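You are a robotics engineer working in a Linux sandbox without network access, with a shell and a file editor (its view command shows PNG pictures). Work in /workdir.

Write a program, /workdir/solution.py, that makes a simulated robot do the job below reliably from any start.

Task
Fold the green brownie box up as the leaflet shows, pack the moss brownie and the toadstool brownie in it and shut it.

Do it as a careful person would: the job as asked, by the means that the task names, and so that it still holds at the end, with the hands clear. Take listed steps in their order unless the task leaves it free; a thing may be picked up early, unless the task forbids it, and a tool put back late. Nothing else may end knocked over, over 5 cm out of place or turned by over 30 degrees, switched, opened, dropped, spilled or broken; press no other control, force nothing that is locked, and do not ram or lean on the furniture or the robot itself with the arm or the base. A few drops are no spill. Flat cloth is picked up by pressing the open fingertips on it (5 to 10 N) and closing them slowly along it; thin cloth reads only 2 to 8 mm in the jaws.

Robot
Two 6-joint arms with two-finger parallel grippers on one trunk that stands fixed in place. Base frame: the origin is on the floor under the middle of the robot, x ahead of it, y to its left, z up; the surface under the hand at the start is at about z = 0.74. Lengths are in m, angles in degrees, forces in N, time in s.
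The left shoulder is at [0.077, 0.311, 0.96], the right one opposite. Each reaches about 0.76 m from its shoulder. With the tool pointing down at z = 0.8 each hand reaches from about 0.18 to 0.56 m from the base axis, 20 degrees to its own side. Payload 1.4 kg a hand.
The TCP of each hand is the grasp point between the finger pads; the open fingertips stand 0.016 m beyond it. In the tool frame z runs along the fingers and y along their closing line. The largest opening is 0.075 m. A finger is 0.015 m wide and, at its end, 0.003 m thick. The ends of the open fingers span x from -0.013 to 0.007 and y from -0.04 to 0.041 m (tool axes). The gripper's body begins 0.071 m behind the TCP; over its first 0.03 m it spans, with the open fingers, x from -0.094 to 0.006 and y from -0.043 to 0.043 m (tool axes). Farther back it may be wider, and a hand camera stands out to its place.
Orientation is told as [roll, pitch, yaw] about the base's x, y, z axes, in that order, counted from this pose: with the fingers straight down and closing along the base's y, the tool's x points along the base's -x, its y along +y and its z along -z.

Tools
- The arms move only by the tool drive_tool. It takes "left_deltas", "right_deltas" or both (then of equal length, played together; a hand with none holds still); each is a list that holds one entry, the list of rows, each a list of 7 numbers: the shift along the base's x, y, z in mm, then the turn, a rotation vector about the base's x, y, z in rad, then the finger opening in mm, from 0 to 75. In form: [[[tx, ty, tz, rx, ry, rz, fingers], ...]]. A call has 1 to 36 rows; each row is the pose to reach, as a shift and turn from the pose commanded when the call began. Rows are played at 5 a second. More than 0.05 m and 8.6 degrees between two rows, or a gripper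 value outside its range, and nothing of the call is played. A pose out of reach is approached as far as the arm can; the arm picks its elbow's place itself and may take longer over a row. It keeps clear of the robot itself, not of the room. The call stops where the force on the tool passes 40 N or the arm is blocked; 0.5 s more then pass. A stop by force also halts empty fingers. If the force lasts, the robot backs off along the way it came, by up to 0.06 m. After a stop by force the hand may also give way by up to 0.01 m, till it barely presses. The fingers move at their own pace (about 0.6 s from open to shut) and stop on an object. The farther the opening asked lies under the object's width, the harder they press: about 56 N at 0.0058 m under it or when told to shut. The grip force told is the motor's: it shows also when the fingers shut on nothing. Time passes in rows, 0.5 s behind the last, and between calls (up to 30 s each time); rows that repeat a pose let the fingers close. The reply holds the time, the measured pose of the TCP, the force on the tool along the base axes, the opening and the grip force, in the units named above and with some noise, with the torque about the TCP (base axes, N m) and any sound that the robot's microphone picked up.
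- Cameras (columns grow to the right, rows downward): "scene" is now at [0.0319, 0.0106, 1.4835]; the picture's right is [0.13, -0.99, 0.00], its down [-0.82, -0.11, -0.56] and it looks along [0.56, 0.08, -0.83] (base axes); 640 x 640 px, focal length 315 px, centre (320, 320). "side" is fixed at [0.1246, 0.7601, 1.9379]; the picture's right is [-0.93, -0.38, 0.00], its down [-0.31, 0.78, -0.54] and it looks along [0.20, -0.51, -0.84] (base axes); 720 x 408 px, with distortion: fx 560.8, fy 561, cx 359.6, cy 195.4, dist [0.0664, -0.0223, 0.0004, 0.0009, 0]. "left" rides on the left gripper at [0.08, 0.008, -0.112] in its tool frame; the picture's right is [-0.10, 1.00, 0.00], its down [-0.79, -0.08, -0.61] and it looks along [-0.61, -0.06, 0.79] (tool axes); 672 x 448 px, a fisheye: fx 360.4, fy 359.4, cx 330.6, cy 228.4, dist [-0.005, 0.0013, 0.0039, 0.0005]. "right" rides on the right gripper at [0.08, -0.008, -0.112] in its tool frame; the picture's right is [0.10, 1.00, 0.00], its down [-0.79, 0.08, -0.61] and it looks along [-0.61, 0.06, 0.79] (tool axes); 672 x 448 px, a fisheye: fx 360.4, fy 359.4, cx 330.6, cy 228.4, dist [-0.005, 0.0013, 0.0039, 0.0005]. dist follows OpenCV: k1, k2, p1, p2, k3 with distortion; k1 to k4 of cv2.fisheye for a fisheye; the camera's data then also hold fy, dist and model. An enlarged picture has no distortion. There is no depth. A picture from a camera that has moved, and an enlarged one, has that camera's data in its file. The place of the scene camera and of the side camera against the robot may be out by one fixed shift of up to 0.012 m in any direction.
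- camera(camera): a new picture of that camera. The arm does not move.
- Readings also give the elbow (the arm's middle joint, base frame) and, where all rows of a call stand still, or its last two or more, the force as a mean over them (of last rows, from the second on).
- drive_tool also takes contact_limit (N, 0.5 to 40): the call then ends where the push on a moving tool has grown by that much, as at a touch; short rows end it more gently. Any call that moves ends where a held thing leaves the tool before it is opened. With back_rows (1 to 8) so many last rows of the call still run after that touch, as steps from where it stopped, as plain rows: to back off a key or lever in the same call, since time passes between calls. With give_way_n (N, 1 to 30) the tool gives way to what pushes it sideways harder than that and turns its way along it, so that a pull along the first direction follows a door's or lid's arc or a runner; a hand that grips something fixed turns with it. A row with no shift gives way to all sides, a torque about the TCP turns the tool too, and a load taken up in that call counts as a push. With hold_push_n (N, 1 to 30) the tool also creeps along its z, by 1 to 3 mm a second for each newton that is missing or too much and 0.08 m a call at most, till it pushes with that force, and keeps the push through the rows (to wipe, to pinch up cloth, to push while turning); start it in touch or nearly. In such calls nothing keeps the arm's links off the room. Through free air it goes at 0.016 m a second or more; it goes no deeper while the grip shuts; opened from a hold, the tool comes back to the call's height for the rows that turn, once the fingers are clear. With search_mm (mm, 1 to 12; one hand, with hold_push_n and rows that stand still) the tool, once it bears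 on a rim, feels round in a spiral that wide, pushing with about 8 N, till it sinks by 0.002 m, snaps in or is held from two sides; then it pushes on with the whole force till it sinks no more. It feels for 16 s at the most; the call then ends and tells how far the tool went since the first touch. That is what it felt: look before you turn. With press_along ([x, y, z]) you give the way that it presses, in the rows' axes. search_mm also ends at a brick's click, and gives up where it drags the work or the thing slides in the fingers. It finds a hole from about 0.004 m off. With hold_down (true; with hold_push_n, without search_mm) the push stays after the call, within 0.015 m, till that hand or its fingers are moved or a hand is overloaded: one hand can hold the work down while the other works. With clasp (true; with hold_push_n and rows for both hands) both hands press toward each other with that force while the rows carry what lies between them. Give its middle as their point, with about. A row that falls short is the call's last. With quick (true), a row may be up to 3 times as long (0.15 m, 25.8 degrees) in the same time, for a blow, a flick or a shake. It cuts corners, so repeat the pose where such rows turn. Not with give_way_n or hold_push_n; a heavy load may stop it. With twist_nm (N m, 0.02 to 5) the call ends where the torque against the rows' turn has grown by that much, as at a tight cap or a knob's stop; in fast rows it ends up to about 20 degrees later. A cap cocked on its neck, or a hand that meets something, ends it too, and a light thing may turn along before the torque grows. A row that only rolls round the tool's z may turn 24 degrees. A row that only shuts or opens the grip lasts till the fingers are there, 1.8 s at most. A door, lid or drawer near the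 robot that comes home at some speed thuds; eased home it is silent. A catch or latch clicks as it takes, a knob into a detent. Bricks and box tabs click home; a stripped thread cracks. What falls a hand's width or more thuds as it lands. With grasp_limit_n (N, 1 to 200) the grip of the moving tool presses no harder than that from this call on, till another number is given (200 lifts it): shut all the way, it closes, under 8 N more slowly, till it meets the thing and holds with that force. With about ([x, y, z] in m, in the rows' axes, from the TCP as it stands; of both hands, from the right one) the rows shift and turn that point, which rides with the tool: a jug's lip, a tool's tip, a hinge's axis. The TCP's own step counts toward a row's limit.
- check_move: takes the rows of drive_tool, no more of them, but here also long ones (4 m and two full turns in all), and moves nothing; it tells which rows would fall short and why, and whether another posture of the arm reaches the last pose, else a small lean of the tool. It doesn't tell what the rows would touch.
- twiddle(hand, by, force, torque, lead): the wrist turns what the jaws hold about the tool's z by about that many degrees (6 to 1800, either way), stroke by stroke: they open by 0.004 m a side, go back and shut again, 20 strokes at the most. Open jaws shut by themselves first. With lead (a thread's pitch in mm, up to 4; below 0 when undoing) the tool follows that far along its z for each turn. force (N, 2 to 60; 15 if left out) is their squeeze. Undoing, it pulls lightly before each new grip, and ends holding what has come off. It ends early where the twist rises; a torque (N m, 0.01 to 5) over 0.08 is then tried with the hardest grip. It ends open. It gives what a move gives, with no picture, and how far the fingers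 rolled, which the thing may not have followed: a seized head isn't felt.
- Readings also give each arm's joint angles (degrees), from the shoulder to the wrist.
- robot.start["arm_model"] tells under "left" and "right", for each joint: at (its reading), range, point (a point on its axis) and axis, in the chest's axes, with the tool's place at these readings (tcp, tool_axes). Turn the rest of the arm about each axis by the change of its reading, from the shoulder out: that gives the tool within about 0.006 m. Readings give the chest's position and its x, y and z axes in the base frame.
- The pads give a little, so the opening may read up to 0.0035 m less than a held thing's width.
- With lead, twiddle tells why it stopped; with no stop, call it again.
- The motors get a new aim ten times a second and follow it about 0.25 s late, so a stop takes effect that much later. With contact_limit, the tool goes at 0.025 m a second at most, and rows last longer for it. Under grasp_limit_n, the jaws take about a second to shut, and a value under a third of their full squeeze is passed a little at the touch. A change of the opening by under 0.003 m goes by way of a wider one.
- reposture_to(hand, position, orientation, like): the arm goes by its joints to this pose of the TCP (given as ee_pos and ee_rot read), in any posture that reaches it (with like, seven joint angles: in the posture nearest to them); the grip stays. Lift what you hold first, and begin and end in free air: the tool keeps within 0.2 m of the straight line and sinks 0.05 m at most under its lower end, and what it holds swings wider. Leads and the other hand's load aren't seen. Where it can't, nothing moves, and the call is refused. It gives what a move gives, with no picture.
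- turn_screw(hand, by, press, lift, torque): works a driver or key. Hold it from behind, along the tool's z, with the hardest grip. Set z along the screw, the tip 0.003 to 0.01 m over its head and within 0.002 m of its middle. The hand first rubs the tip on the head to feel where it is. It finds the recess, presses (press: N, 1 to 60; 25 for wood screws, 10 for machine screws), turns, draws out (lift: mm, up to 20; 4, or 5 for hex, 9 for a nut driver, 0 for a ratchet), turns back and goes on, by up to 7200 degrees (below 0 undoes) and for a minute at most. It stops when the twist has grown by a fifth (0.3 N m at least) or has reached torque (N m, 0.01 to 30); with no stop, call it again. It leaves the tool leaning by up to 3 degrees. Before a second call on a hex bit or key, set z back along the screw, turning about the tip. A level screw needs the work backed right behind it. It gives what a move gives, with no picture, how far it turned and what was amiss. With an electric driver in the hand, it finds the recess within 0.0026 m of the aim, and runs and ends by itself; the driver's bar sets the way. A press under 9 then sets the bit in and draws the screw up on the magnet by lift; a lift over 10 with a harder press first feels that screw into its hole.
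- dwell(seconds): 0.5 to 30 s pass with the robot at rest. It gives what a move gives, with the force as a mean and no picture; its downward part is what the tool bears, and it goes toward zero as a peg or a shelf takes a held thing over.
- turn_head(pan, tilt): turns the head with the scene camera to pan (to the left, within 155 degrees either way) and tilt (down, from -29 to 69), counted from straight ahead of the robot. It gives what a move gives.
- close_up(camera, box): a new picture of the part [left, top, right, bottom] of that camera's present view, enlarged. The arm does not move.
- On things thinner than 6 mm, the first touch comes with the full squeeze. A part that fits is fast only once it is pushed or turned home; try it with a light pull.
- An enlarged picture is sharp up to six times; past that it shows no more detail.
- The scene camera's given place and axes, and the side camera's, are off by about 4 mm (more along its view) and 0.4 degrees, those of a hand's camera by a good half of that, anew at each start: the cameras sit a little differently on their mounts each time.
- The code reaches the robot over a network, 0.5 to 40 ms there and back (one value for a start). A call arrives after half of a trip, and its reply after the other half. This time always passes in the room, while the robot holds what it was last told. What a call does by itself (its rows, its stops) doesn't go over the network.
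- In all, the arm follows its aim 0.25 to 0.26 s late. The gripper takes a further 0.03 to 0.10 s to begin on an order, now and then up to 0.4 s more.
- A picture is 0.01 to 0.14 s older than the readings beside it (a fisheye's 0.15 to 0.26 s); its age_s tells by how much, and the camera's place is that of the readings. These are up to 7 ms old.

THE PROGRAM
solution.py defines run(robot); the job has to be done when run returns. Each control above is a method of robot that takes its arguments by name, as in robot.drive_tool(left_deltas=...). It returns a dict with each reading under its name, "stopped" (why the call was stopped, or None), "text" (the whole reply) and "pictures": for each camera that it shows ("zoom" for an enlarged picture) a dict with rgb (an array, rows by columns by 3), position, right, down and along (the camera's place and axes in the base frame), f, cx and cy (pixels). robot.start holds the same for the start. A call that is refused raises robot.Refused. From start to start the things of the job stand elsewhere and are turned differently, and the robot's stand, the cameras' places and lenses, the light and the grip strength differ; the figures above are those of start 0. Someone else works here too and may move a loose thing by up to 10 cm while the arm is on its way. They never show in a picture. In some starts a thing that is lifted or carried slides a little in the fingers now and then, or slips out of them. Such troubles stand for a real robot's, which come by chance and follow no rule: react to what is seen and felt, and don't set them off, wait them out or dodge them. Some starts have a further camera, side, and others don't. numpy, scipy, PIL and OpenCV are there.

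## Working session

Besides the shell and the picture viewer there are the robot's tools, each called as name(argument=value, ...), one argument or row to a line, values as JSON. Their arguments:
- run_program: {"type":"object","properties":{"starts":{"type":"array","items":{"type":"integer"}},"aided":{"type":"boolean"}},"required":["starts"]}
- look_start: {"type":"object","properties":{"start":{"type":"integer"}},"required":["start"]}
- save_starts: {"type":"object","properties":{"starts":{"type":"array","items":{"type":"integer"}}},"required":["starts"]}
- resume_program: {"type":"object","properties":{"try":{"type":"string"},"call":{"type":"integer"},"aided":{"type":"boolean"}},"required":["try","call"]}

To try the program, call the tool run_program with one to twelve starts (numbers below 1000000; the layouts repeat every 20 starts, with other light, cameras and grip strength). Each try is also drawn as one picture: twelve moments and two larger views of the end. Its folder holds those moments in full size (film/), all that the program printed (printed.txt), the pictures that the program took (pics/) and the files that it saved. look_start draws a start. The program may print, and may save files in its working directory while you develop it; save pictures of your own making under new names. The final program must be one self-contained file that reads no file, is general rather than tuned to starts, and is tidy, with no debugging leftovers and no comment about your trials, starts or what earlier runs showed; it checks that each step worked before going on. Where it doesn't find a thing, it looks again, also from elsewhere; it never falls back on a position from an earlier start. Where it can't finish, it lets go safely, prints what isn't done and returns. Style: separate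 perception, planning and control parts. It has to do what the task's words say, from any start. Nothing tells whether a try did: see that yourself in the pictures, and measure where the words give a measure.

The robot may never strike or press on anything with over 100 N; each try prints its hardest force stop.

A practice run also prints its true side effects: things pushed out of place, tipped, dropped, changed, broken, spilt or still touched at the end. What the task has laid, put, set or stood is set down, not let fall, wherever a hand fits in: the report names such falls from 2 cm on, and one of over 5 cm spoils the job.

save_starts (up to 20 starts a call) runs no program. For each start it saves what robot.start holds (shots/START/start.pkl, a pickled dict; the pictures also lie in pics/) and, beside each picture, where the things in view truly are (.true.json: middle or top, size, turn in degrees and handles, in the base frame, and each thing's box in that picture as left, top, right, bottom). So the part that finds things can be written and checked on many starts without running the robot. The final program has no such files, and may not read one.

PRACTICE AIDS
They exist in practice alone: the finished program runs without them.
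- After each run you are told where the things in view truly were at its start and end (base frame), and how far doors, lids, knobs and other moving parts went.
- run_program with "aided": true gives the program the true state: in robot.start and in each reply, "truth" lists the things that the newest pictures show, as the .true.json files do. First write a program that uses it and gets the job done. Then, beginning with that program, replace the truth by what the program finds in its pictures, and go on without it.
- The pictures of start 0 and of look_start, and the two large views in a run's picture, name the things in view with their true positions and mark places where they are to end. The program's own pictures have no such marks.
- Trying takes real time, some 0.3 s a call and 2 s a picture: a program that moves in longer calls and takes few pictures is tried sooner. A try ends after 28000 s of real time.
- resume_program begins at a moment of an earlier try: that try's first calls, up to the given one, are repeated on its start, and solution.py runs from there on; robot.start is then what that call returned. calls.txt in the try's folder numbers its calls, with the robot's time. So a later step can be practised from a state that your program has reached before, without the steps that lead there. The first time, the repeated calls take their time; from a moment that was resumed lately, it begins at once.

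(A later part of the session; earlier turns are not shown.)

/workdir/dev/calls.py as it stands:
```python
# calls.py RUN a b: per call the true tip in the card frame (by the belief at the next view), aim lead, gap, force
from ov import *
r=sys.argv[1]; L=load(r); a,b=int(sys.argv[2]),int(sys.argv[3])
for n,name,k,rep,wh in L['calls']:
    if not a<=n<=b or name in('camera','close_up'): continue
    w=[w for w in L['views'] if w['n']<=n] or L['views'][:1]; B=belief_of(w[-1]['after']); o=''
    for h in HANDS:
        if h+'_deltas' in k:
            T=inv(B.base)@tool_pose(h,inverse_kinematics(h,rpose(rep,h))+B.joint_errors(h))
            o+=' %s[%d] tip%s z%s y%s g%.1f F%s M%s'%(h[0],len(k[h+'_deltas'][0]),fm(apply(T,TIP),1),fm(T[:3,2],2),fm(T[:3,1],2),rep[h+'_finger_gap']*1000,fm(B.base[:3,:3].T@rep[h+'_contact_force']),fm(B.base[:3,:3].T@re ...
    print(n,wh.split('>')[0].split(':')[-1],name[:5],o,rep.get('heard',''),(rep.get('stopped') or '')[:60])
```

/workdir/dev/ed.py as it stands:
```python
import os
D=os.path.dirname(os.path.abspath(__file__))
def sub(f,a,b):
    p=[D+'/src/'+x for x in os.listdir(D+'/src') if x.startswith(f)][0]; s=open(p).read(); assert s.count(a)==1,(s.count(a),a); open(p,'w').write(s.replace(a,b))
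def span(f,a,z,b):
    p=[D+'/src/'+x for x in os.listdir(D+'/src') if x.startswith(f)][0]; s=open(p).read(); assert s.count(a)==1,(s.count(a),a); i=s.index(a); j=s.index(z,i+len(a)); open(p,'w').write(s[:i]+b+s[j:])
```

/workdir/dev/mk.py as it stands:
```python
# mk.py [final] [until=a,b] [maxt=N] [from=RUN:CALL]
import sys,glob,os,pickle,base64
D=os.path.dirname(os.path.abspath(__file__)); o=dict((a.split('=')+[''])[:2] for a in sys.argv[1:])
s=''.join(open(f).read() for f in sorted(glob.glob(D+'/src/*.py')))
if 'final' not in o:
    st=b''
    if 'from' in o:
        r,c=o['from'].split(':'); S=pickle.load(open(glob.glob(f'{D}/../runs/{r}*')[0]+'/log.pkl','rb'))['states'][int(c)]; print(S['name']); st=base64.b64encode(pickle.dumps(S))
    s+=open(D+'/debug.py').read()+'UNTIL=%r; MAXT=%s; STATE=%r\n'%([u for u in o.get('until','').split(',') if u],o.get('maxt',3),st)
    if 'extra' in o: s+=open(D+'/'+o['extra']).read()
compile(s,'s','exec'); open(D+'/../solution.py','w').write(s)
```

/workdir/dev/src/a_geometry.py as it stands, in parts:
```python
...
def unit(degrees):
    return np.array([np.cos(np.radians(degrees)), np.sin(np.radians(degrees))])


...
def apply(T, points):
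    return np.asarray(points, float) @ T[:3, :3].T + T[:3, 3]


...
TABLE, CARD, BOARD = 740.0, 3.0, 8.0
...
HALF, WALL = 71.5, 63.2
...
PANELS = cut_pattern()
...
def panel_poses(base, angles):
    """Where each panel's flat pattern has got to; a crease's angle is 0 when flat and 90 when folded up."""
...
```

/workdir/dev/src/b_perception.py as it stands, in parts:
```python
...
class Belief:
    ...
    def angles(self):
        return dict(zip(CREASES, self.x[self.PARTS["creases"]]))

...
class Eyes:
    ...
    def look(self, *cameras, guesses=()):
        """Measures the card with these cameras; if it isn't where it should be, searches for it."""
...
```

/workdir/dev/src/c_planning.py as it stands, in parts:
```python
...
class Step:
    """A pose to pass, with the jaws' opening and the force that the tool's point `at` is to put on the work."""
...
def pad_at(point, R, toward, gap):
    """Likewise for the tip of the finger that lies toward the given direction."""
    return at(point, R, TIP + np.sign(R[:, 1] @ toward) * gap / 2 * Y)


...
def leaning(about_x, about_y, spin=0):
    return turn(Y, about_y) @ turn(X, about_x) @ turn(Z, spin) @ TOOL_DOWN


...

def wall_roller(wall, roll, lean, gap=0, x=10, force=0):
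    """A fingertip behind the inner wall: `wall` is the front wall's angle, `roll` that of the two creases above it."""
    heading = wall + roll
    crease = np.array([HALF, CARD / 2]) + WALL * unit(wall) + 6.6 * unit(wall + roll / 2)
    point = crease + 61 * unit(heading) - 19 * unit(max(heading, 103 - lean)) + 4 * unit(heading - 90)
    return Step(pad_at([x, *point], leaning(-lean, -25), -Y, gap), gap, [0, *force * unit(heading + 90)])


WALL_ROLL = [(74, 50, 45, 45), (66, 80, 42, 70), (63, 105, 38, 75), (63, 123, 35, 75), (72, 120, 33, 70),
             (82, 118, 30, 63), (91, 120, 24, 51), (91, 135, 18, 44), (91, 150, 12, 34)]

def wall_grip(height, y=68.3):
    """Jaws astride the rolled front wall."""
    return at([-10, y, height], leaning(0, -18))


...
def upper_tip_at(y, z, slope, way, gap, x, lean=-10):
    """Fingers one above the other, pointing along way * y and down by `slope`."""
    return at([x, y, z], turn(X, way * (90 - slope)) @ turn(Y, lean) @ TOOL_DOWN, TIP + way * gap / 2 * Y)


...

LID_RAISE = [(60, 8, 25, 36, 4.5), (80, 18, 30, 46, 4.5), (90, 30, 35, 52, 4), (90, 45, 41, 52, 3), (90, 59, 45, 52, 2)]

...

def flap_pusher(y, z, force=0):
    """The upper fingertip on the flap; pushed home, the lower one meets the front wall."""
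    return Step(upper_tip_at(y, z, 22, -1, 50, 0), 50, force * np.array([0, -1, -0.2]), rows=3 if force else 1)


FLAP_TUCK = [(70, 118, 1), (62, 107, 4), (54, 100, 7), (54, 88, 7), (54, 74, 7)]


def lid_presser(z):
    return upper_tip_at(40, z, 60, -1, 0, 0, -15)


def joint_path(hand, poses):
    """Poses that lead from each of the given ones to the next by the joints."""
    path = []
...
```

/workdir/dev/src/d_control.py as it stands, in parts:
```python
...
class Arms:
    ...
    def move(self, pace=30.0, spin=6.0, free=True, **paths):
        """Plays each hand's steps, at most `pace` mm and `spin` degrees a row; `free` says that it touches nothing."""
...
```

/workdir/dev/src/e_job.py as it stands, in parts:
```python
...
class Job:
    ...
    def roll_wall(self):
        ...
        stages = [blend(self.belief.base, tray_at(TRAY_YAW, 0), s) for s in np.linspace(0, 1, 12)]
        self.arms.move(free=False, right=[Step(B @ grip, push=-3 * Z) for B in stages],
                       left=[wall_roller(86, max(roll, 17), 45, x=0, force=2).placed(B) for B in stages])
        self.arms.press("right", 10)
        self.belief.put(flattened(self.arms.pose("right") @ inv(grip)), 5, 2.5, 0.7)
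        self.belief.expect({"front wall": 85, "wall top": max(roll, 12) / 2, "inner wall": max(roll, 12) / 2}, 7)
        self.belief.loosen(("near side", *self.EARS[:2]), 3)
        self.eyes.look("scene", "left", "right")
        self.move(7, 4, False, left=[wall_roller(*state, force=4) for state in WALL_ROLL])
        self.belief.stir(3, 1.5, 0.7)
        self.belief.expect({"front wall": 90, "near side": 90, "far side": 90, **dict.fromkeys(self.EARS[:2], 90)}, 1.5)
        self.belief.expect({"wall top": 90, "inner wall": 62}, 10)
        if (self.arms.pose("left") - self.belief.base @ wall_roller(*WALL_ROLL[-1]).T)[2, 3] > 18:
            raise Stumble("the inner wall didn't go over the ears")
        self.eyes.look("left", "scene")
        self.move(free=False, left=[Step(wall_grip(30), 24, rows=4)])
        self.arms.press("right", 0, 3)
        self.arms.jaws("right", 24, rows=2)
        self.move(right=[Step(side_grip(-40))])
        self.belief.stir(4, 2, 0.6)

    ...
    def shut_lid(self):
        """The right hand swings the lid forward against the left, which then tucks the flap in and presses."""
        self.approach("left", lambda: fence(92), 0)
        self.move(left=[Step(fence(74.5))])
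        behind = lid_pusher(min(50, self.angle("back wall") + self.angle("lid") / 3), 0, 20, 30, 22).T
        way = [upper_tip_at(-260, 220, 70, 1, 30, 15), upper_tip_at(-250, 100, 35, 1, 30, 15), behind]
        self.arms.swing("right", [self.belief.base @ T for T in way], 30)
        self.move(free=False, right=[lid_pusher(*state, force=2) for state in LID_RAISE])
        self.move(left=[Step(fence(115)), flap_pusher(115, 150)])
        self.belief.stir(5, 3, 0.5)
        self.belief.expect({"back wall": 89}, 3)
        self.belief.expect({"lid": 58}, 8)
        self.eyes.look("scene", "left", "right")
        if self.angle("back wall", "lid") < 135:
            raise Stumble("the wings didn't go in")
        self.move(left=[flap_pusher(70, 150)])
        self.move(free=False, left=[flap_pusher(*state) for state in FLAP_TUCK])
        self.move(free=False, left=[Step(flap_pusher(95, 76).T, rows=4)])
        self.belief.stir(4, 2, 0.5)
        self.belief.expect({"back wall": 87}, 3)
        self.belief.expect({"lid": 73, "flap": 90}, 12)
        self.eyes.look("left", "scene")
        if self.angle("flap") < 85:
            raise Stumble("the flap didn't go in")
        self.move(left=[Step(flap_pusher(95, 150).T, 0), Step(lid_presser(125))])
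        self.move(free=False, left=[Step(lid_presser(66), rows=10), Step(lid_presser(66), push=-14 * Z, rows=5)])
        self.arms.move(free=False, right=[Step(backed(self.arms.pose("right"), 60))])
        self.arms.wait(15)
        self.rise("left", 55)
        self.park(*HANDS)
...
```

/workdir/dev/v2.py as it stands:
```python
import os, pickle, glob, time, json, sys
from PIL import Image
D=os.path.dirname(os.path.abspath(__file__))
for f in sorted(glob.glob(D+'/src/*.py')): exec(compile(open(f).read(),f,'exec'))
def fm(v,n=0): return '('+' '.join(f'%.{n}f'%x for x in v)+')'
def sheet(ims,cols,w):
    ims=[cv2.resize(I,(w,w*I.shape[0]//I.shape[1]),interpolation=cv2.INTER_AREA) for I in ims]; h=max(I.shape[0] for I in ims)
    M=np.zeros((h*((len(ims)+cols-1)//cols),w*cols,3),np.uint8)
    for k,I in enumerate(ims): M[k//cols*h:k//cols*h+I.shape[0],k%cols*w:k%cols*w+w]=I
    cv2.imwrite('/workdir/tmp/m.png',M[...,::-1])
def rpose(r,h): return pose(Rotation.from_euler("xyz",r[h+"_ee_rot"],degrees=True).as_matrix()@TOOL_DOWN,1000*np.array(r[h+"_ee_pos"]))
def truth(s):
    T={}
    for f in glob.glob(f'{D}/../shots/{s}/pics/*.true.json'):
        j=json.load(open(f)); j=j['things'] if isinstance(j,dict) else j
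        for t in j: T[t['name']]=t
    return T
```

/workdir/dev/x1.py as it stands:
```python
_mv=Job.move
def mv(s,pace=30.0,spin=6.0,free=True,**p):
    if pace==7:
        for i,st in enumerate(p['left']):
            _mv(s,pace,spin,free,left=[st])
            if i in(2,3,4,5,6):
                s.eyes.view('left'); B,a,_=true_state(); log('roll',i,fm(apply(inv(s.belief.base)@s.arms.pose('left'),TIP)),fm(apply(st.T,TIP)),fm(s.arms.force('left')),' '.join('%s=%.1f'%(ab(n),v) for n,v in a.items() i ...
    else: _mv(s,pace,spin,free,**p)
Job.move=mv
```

```bash
cd /workdir/dev; python3 calls.py 049 414 428 | cut -c1-130; grep -n "def close" -A32 lid46.py | cut -c1-260; grep -a -A22 -m1 "fence\|raise" ../runs/046*/printed.txt | cut -c1-170; python3 ov.py 049 422,423,424,429,430,440 3 520
```

```text
414 1539 drive  l[19] tip(5.2 89.6 36.6) z(0.19 -0.89 -0.42) y(0.00 0.43 -0.90) g11.2 F(-5 2 4) M(0.10 0.00 0.09)  
415 1539 dwell   
417 1540 drive  l[2] tip(1.2 73.6 36.2) z(0.18 -0.89 -0.42) y(0.00 0.42 -0.91) g0.0 F(-5 4 5) M(-0.01 0.01 -0.11)  
418 1543 drive  r[15] tip(12.0 -168.2 31.0) z(0.16 0.93 -0.34) y(0.01 0.35 0.94) g30.4 F(-1 -1 2) M(-0.09 0.08 0.07)  
419 1544 drive  r[21] tip(10.9 -56.1 64.7) z(0.16 0.70 -0.69) y(0.01 0.70 0.71) g52.4 F(5 -3 -1) M(0.15 0.06 0.10)  
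420 1545 drive  l[7] tip(2.0 122.1 129.7) z(0.17 -0.91 -0.37) y(0.00 0.37 -0.93) g50.0 F(5 -3 -2) M(0.08 -0.14 0.06)  
421 1549 dwell   
425 1552 drive  l[3] tip(1.5 79.2 123.4) z(0.17 -0.91 -0.37) y(0.00 0.38 -0.93) g50.0 F(-5 3 2) M(-0.04 0.02 -0.02)  
426 1553 drive  l[16] tip(3.5 54.6 88.5) z(0.15 -0.95 -0.28) y(0.06 0.29 -0.96) g49.2 F(-7 13 15) M(0.39 0.11 0.02)  
427 1554 drive  l[5] tip(0.4 104.5 54.6) z(0.18 -0.91 -0.36) y(-0.01 0.37 -0.93) g50.0 F(0 -2 3) M(0.02 -0.03 0.13)  
428 1558 dwell   
81:def close(s):
82-    a=s.a; B=s.B.copy(); b=s.ang['back wall']+s.ang['lid']/3; fence=lambda y,z=35:jaws(B,y,z,25,-1,0,-15,-10)
83-    s.go('left',fence(90),0,110); s.snap('left','fence'); a.move(left=[Step(fence(74))])
84-    P=lid_pusher(B,b,0,20,30,22); through(s,'right',[jaws(B,-260,220,70,1,30,25,-10),jaws(B,-250,100,35,1,30,25,-10),P],30); s.snap('right','behind'); s.look('behind',*LP)
85-    for q in RAISE[2:]:
86-        a.move(right=[Step(lid_pusher(B,*q),q[3],push=2*B[:3,:3]@[0,*-U(270-q[0]-q[1])],rows=5)],free=False); s.look('push %d %d'%q[:2],(0,0,60),75)
87-    s.snap('right','pushed'); B=s.B.copy()
88-    a.move(left=[Step(fence(115)),Step(flap_pusher(B,115,150),50)]); s.snap('left','front'); s.look('front',(0,0,60),75)
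89-    a.move(left=[Step(flap_pusher(B,66,150))]); s.snap('left','front')
90-    for y,z,f in ((66,118,1),(60,108,4),(54,100,7),(54,88,7),(54,74,7)):
91-        a.move(left=[Step(flap_pusher(B,y,z),push=f*B[:3,:3]@[0,-1,-.2],rows=3)],free=False); s.look('flap %d %d %s'%(y,z,fm(apply(inv(s.B)@a.pose('left'),[0,-25,16]))),(0,0,60),75); s.snap('left','flap')
92-    a.move(left=[Step(flap_pusher(B,95,76),rows=4)],free=False); s.look('let go',(0,0,60),75)
93-    top=lambda z:jaws(s.B,40,z,60,-1,0,0,-15)
94-    a.move(left=[Step(flap_pusher(B,95,150),0),Step(top(125))]); s.snap('left','over lid')
95-    a.move(left=[Step(top(85),rows=5)],free=False); s.look('press',(0,0,60),75)
96-    a.move(left=[Step(top(66),rows=5),Step(top(66),push=[0,0,-14],rows=5)],free=False); s.look('press',(0,0,60),75)
97-    a.move(right=[Step(a.pose('right')@back(60))],free=False); a.call('dwell',seconds=15); s.look('held',(0,0,60),75)
98-    a.move(left=[Step(top(66),rows=3),Step(top(120),rows=5)],free=False); s.look('free',(0,0,60),75)
99-    s.park('left'); s.park('right'); a.call('dwell',seconds=10); s.look('end',(0,0,60),60)
30 raised box(401 -106 742)y-34t0 bw=83 l=9 f=0 nw=1 fw=8 L (-6 6 8) R (-6 -4 -0)
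35 157 box(403 -106 741)y-34t0 bw=60 l=10 f=-14 nw=1 fw=155 L (-6 5 8) R (4 3 1)
40 off box(403 -104 760)y-35t15 bw=40 l=4 f=-4 nw=1 fw=92 L (8 -6 3) R (-1 1 -4)
43 before near wing box(403 -104 760)y-35t15 bw=40 l=4 f=-4 nw=1 fw=92 L (7 -6 4) R (-3 -0 3)
49 grasped 2.0 box(403 -104 760)y-35t15 bw=40 l=4 f=-4 nw=-0 fw=92 L (6 -5 3) R (-4 1 2)
53 157 box(404 -105 760)y-35t15 bw=38 l=5 f=-14 nw=157 fw=92 L (-4 3 6) R (-0 -0 4)
58 off box(405 -106 761)y-35t16 bw=38 l=4 f=-2 nw=92 fw=92 L (-5 2 8) R (-2 2 -3)
61 turned box(414 -103 742)y-4t0 bw=37 l=4 f=-2 nw=92 fw=92 L (8 -6 3) R (-1 2 -3)
65 before flap box(415 -103 742)y-3t0 bw=37 l=4 f=-2 nw=92 fw=92 L (8 -5 4) R (-4 5 -2)
71 grasped 2.0 box(415 -103 741)y-3t0 bw=36 l=4 f=-1 nw=92 fw=92 L (6 -4 2) R (1 -2 0)
75 folded box(412 -103 741)y-3t0 bw=36 l=7 f=96 nw=92 fw=92 L (4 -2 1) R (-5 -4 0)
80 off box(411 -104 741)y-3t0 bw=36 l=4 f=56 nw=92 fw=92 L (3 -1 2) R (-2 -0 -3)
moss brownie 18 gap 40.4
99 placed box(411 -105 741)y-3t0 bw=36 l=4 f=56 nw=92 fw=92 L (1 1 -3) R (0 -1 -3)
['(-23 4 73)', '(148 255 18)']
toadstool brownie 18 gap 40.4
114 placed box(410 -103 741)y-4t0 bw=36 l=4 f=56 nw=92 fw=92 L (-2 3 -5) R (0 -1 -1)
['(-24 17 13)', '(32 9 69)']
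120 behind box(410 -102 741)y-4t0 bw=36 l=3 f=56 nw=92 fw=92 L (-6 2 4) R (-1 0 2)
122 push 60 8 box(411 -102 741)y-3t0 bw=62 l=4 f=56 nw=92 fw=92 L (-5 3 4) R (4 -4 -4)
124 push 80 18 box(411 -101 741)y-3t0 bw=84 l=6 f=56 nw=92 fw=92 L (-5 2 3) R (6 -5 -3)
126 push 90 30 box(415 -99 741)y0t0 bw=90 l=19 f=56 nw=92 fw=92 L (-5 4 5) R (6 -6 -2)
128 push 90 45 box(417 -99 741)y1t0 bw=90 l=38 f=56 nw=92 fw=92 L (-5 4 3) R (-1 -4 -1)
```

View /workdir/tmp/m.png

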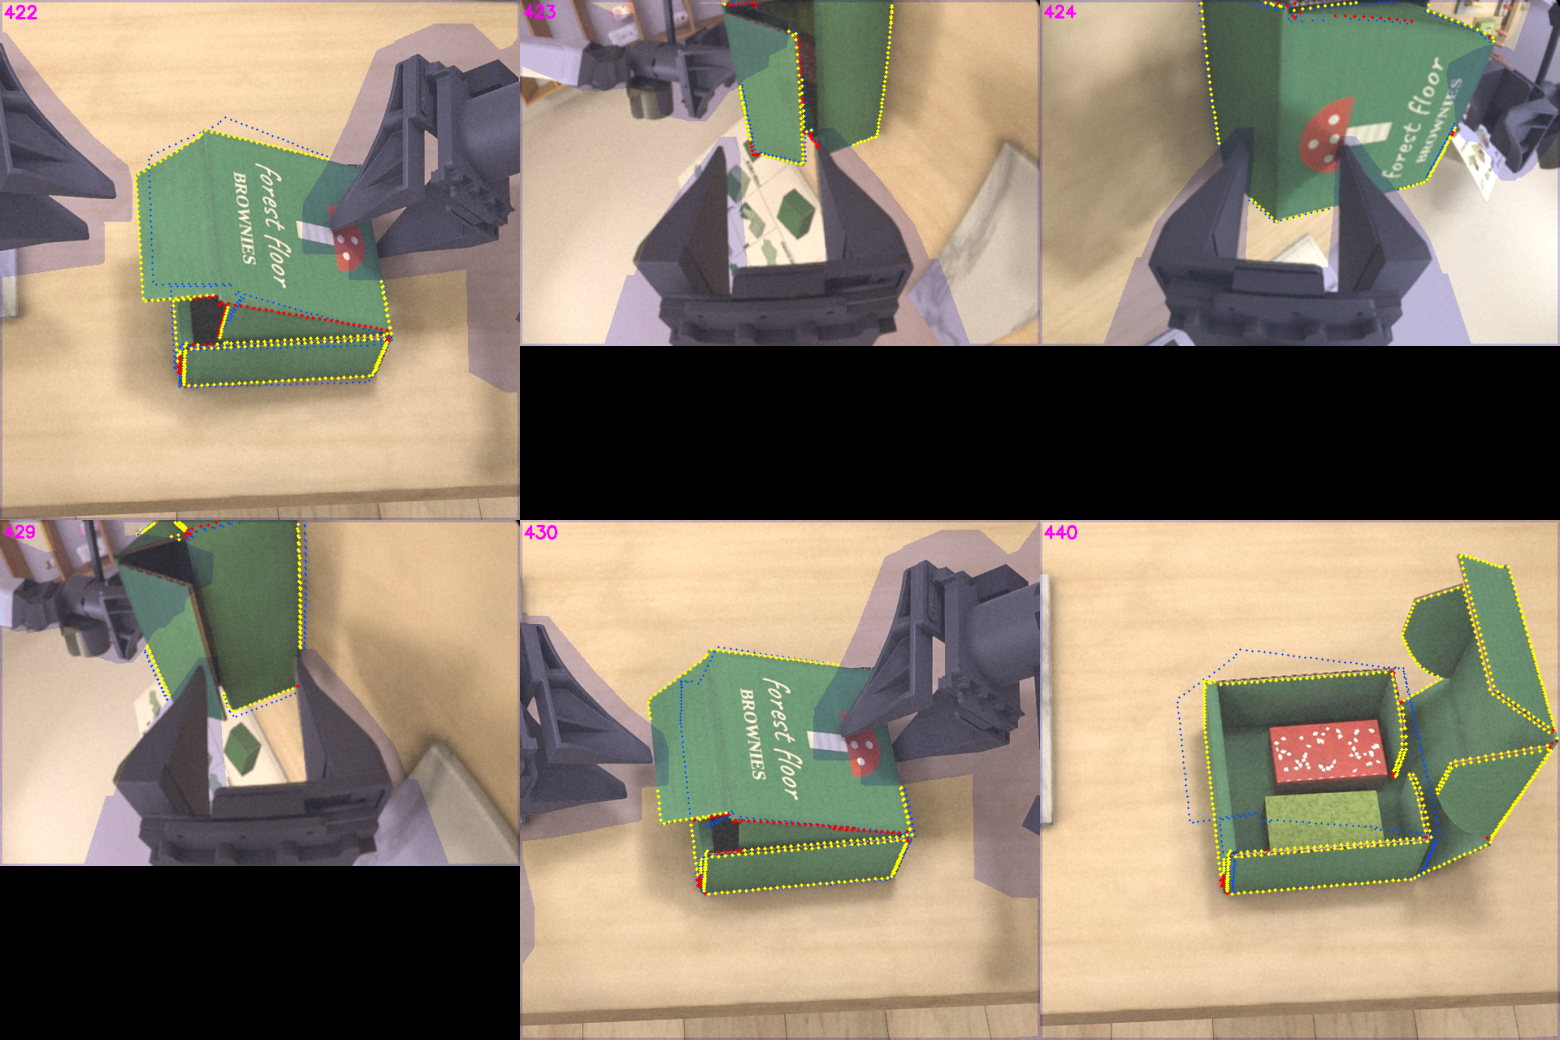

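```bash
cd /workdir/dev; python3 - <<'E'
from ed import *
span('c',"def flap_pusher(y, z, force=0):","def lid_presser",'''def flap_pusher(y, z, force=0):
    """The upper fingertip on the flap; pushed home, the lower one meets the front wall."""
    return Step(upper_tip_at(y, z, 16, -1, 75, 0), 75, force * np.array([0, -1, -0.2]), rows=3)


def flap_tuck(angles):
    """The upper fingertip swings the flap in over the front wall, and then takes it down behind that wall."""
    hinge = apply(panel_poses(np.eye(4), angles)["flap"], [0, -PANELS["flap"][2], CARD / 2])[1:]
    first = 180 - angles["back wall"] - angles["lid"] - angles["flap"]
    arc = [np.maximum(hinge + 29 * unit(heading), [52, 0]) for heading in np.linspace(first + 25, -78, 5)]
    return [flap_pusher(*point, force) for point, force in zip([*arc, (52, 88), (52, 78)], (0, 1, 3, 4, 5, 5, 5))]


''')
sub('c',"(90, 59, 45, 52, 2)]","(90, 57, 45, 52, 2)]")
span('c',"def wall_roller(","\n\ndef wall_grip",'''def wall_roller(wall, roll, lean, gap=0, x=10, force=0, pull=0):
    """A fingertip behind the inner wall: `wall` is the front wall's angle, `roll` that of the two creases above it."""
    heading = wall + roll
    crease = np.array([HALF, CARD / 2]) + WALL * unit(wall) + 6.6 * unit(wall + roll / 2)
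    point = crease + 61 * unit(heading) - 17 * unit(max(heading, 103 - lean)) + 4 * unit(heading - 90)
    return Step(pad_at([x, *point], leaning(-lean, -25), -Y, gap), gap, [0, *force * unit(heading + 90) + [pull, 0]])


def wall_roll():
    """The sides lean in a little. So the inner wall is laid level, drawn outward till its narrower part drops
    between them, and pushed back in like a wedge before it is rolled down."""
    level = [wall_roller(*state, force=4) for state in ((90, 50, 45, 45), (91, 72, 40, 70), (91, 92, 36, 75))]
    drawn = [wall_roller(wall, 185 - wall, 35, 75, force=6, pull=3) for wall in (76, 60)]
    wedged = [wall_roller(*state, force=5) for state in ((70, 120, 33, 72), (82, 118, 30, 63), (91, 120, 24, 51))]
    return level + drawn + wedged + [wall_roller(*state, force=4) for state in ((91, 135, 18, 44), (91, 150, 12, 34))]
''')
sub('e',"left=[wall_roller(*state, force=4) for state in WALL_ROLL])","left=wall_roll())")
sub('e',"wall_roller(*WALL_ROLL[-1]).T","wall_roll()[-1].T")
sub('e',"flap_pusher(115, 150)])","flap_pusher(115, 135)])")
sub('e','{"lid": 58}, 8)','{"lid": 61}, 8)')
sub('e','''        self.move(left=[flap_pusher(70, 150)])
        self.move(free=False, left=[flap_pusher(*state) for state in FLAP_TUCK])
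        self.move(free=False, left=[Step(flap_pusher(95, 76).T, rows=4)])
''','''        above, *tuck = flap_tuck(self.belief.angles)
        self.move(left=[above])
        self.move(free=False, left=tuck)
        self.move(free=False, left=[flap_pusher(95, 90)])
''')
sub('e','''"flap": 90}, 12)
        self.eyes.look("left", "scene")''','''"flap": 90}, 14)
        self.eyes.look("scene", "left", guesses=[{"flap": 56}])''')
E
sed -i 's/in(2,3,4,5,6)/in(2,4,5,6,7)/' x1.py; python3 dry.py 13 roll,shut; cd ..; python3 dev/mk.py maxt=2 extra=x1.py
```

```text
roll the front wall over     t 324 done=True joint 19@250 hands 7@271 body 19@251 card -1@263 table 99@241
shut the lid                 t 586 done=True joint 14@463 hands 74@483 body 75@487 card -1@464 table 4@474
```

```bash
cd /workdir; wc -l dev/src/*.py; ls runs | tail -12
```

```text
  247 dev/src/a_geometry.py
  433 dev/src/b_perception.py
  243 dev/src/c_planning.py
  167 dev/src/d_control.py
  495 dev/src/e_job.py
 1585 total
042_start13
043_start13
044_start13
045_start13
046_start13
047_start22
047_start33
047_start44
048_start1
048_start13
048_start6
049_start13
```

```bash
cd /workdir; cat dev/src/a_geometry.py
```

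```text
"""Folds the green brownie box, packs the two brownies in it and shuts it.

Lengths are in millimetres and angles in degrees; a pose is a 4 x 4 matrix in the robot's base frame. The card's own
frame lies under the middle of its base, with y toward the front wall and x toward the side that is far from the robot.
The parts: geometry, the models of arm and card, perception, planning, control, and the job itself.
"""
import re
from collections import Counter
from contextlib import suppress
from functools import partial

import cv2
import numpy as np
from scipy.ndimage import gaussian_filter1d
from scipy.spatial import ConvexHull
from scipy.spatial.transform import Rotation


class Stumble(Exception):
    """A move or a step didn't come out as it should."""


# ====================================================== geometry ======================================================

X, Y, Z = np.eye(3)


def turn(axis, degrees):
    x, y, z = np.asarray(axis, float) / np.linalg.norm(axis)
    K = np.array([[0, -z, y], [z, 0, -x], [-y, x, 0]])
    return np.eye(3) + np.sin(np.radians(degrees)) * K + (1 - np.cos(np.radians(degrees))) * K @ K


def rotvec(R):
    return Rotation.from_matrix(R).as_rotvec()


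def unit(degrees):
    return np.array([np.cos(np.radians(degrees)), np.sin(np.radians(degrees))])


def pose(R=np.eye(3), p=(0, 0, 0)):
    T = np.eye(4)
    T[:3, :3], T[:3, 3] = R, p
    return T


def shift(x, y, z):
    return pose(p=(x, y, z))


def twist(change, point=np.zeros(3)):
    """A shift (the first three numbers) and a turn about the point (the last three)."""
    R = Rotation.from_rotvec(change[3:], degrees=True).as_matrix()
    return pose(R, change[:3] + point - R @ point)


def about(point, axis, degrees):
    R = turn(axis, degrees)
    return pose(R, np.asarray(point, float) - R @ np.asarray(point, float))


def inv(T):
    return pose(T[:3, :3].T, -T[:3, :3].T @ T[:3, 3])


def apply(T, points):
    return np.asarray(points, float) @ T[:3, :3].T + T[:3, 3]


def blend(A, B, s):
    w = rotvec(B[:3, :3] @ A[:3, :3].T)
    return pose(Rotation.from_rotvec(w * s).as_matrix() @ A[:3, :3], A[:3, 3] + (B[:3, 3] - A[:3, 3]) * s)


def apart(A, B):
    return np.linalg.norm(A[:3, 3] - B[:3, 3]), np.degrees(np.linalg.norm(rotvec(B[:3, :3] @ A[:3, :3].T)))


def bearing(vector):
    return np.degrees(np.arctan2(vector[1], vector[0]))


def block(xs, ys, zs):
    return np.array([(x, y, z) for x in xs for y in ys for z in zs], float)


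def rod(a, b, radius):
    a, b = np.asarray(a, float), np.asarray(b, float)
    ring = radius * unit(np.arange(0, 360, 45)).T @ np.linalg.svd((b - a)[None])[2][1:]
    return np.vstack([a + (b - a) * s + ring for s in np.linspace(0, 1, 4)])


# ================================================== model of the arms =================================================

HANDS = ("left", "right")
OTHER = {"left": "right", "right": "left"}
TOOL_DOWN = np.diag([-1.0, 1.0, -1.0])
TIP = np.array([0.0, 0.0, 16.0])
SHOULDER = {"left": np.array([60.0, 300.0, 960.0]), "right": np.array([60.0, -300.0, 960.0])}
UPPER_ARM, FOREARM, FOREARM_BEND, WRIST_LINK = 264.0, 252.2, np.arctan2(60, 245), 74.0
WRIST_IN_TOOL = np.array([-44.0, 0.0, -166.3])
FINGER = [(16, -6, 3), (-6, -24, 8), (-28, -50, 14), (-55, -94, 20), (-71, -94, 20)]  # z, back edge's x, thickness
FINGER_END = np.array([(-20.6, 0.2, -4), (-2.9, 0.2, 16), (5, 1.2, 16), (5, 3.3, 16), (5.8, 6.4, -4)])  # as its camera sees it
PLATFORM = block((20, 90, 168), (-380, 0, 380), (800, 893))


def inverse_kinematics(hand, T):
    across, along = T[:3, 0], T[:3, 2]
    wrist = apply(T, WRIST_IN_TOOL) - SHOULDER[hand]
    yaw = np.arctan2(wrist[1], wrist[0])
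    out, side = np.array([np.cos(yaw), np.sin(yaw), 0]), np.array([-np.sin(yaw), np.cos(yaw), 0])
    pitch = np.arctan2(-along @ out, -along[2])
    r, z = wrist @ out - 20 + WRIST_LINK * np.sin(pitch), wrist[2] + WRIST_LINK * np.cos(pitch)
    span = np.hypot(r, z)
    cosine = (UPPER_ARM ** 2 + span ** 2 - FOREARM ** 2) / (2 * UPPER_ARM * span)
    lift = np.arctan2(r, z) - np.arccos(np.clip(cosine, -1, 1))
    fore = np.arctan2(UPPER_ARM * np.cos(lift) - z, r - UPPER_ARM * np.sin(lift)) + FOREARM_BEND
    rest = np.sin(pitch) * Z - np.cos(pitch) * out
    roll = np.arctan2(np.cross(rest, across) @ -along, rest @ across)
    return np.degrees([yaw, lift, fore - lift + np.pi / 2, pitch - fore + np.pi / 2,
                       np.arcsin(np.clip(along @ side, -1, 1)), roll])


def arm_chain(hand, q):
    """The TCP's pose, a point on each joint's axis, and these axes."""
    yaw, lift, elbow, bend = np.radians(q[:4])
    out, side = np.array([np.cos(yaw), np.sin(yaw), 0]), np.array([-np.sin(yaw), np.cos(yaw), 0])
    fore = lift + elbow - np.pi / 2
    pitch = fore + bend - np.pi / 2
    S = SHOULDER[hand] + 20 * out
    E = S + UPPER_ARM * (np.sin(lift) * out + np.cos(lift) * Z)
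    J = E + FOREARM * (np.cos(fore - FOREARM_BEND) * out - np.sin(fore - FOREARM_BEND) * Z)
    link, normal = -np.sin(pitch) * out - np.cos(pitch) * Z, np.cos(pitch) * out - np.sin(pitch) * Z
    W = J + WRIST_LINK * link
    along = turn(normal, q[4]) @ link
    across = turn(-along, q[5]) @ -normal
    R = np.column_stack([across, np.cross(along, across), along])
    return (pose(R, W - R @ WRIST_IN_TOOL), np.array([SHOULDER[hand], S, E, J, W, W]),
            np.array([Z, side, side, side, normal, -along]))


def tool_pose(hand, q):
    return arm_chain(hand, q)[0]


def joint_margin(hand, T):
    """Degrees that the joints have to spare at this pose; below zero where it is out of reach."""
    q = inverse_kinematics(hand, T)
    return min(q[1] + 88, 118 - q[1], q[2] - 20, 175 - q[2], 88 - abs(q[3]), 88 - abs(q[4]), 118 - abs(q[5]))


def joint_torques(hand, q, force, point):
    _, pivots, axes = arm_chain(hand, q)
    return np.cross(axes, point - pivots) @ force / 1000


def leaned_within_reach(hand, T):
    """T, leaned about the fingertips as far as the wrist and the elbow need."""
    for _ in range(30):
        q = inverse_kinematics(hand, T)
        if q[3] < 83 and q[2] > 26:
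            break
        T = about(apply(T, TIP), [*unit(q[0] - 90), 0], 2) @ T
    return T


def arm_solids(hand, T, gap):
    """Convex pieces of an arm whose TCP is at T; the nine of the fingers and the gripper's body come first."""
    pieces = [np.vstack([block((6, back), (s * gap / 2, s * (gap / 2 + thick)), (z,))
                         for z, back, thick in FINGER[k:k + 2]]) for k in range(4) for s in (1, -1)]
    pieces += [block((-94, -44, 6), (-48, 0, 48), (-101, -71)), rod((-44, 0, -101), (-44, 0, -200), 38),
               block((-14, 112), (-22, 22), (-140, -105))]
    joints = arm_chain(hand, inverse_kinematics(hand, T))[1]
    return [apply(T, piece) for piece in pieces] + [rod(joints[k], joints[k + 1], 45) for k in (1, 2, 3)]


# ============================================ model of the card and brownies ==========================================

TABLE, CARD, BOARD = 740.0, 3.0, 8.0
BROWNIE = np.array([50.0, 85.0, 20.0])
HALF, WALL = 71.5, 63.2


def mirrored(half):
    return half + [(-x, y) for x, y in reversed(half)]


def cut_pattern():
    """Panel name -> (parent, direction from its crease outward, the crease's offset, outline), lying flat."""
    front, back = (0, 1), (0, -1)
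    panels = {"base": (None, None, None, mirrored([(HALF, -HALF), (HALF, HALF)])),
              "front wall": ("base", front, HALF, mirrored([(73, HALF), (73, 134.7)])),
              "wall top": ("front wall", front, 134.7, mirrored([(69, 134.7), (69, 141.3)])),
              "inner wall": ("wall top", front, 141.3,
                             mirrored([(69, 141.3), (66, 202), (56, 202), (54, 205), (24, 205), (22, 202)])),
              "back wall": ("base", back, HALF, mirrored([(HALF, -134.7), (HALF, -HALF)])),
              "lid": ("back wall", back, 134.7, mirrored([(67.5, -266.5), (67.5, -134.7)])),
              "flap": ("lid", back, 266.5, mirrored([(50, -320), (62, -266.5)]))}
    side = [(HALF, -68.3), (134.6, -68.3), (134.6, 68.3), (HALF, 68.3)]
    ear = [(74.5, 68.3), (132.5, 68.3), (132.5, 108), (122.5, 128), (74.5, 128)]
    wing = [(67, -259), (121.5, -237.5), (121.5, -200.5), (110, -178), (100, -162), (88.5, -150), (77.5, -142.5),
            (67, -140)]
    for name, s in (("near", -1), ("far", 1)):
        panels[name + " side"] = ("base", (s, 0), HALF, [(s * x, y) for x, y in side][::s])
        panels[name + " wing"] = ("lid", (s, 0), 67.0, [(s * x, y) for x, y in wing][::s])
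        for end, t in (("front", 1), ("back", -1)):
            panels[f"{name} {end} ear"] = (name + " side", (0, t), 68.3, [(s * x, t * y) for x, y in ear][::s * t])
    return panels


PANELS = cut_pattern()
CREASES = list(PANELS)[1:]


def ears_of(side):
    return [name for name in CREASES if PANELS[name][0] == side]


def panel_poses(base, angles):
    """Where each panel's flat pattern has got to; a crease's angle is 0 when flat and 90 when folded up."""
    poses = {"base": base}
    for name in CREASES:
        parent, (x, y), offset, _ = PANELS[name]
        poses[name] = poses[parent] @ about((x * offset, y * offset, CARD / 2), (y, -x, 0), angles.get(name, 0.0))
    return poses


def panel_outlines(base, angles):
    return [apply(T, np.insert(PANELS[name][3], 2, CARD, axis=1)) for name, T in panel_poses(base, angles).items()]


def on_table(x, y, yaw):
    return pose(turn(Z, yaw), (x, y, TABLE))


def flattened(T):
    return on_table(T[0, 3], T[1, 3], bearing(T[:3, 0]))


def lasting_fold(bend):
    """The angle that a crease springs back to after it was held for a while at this bend."""
    return 0.65 * max(0.0, bend - 12.3)


def in_tray(base, T):
    return np.abs(apply(inv(base), T[:3, 3])[:2]).max() < HALF
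```

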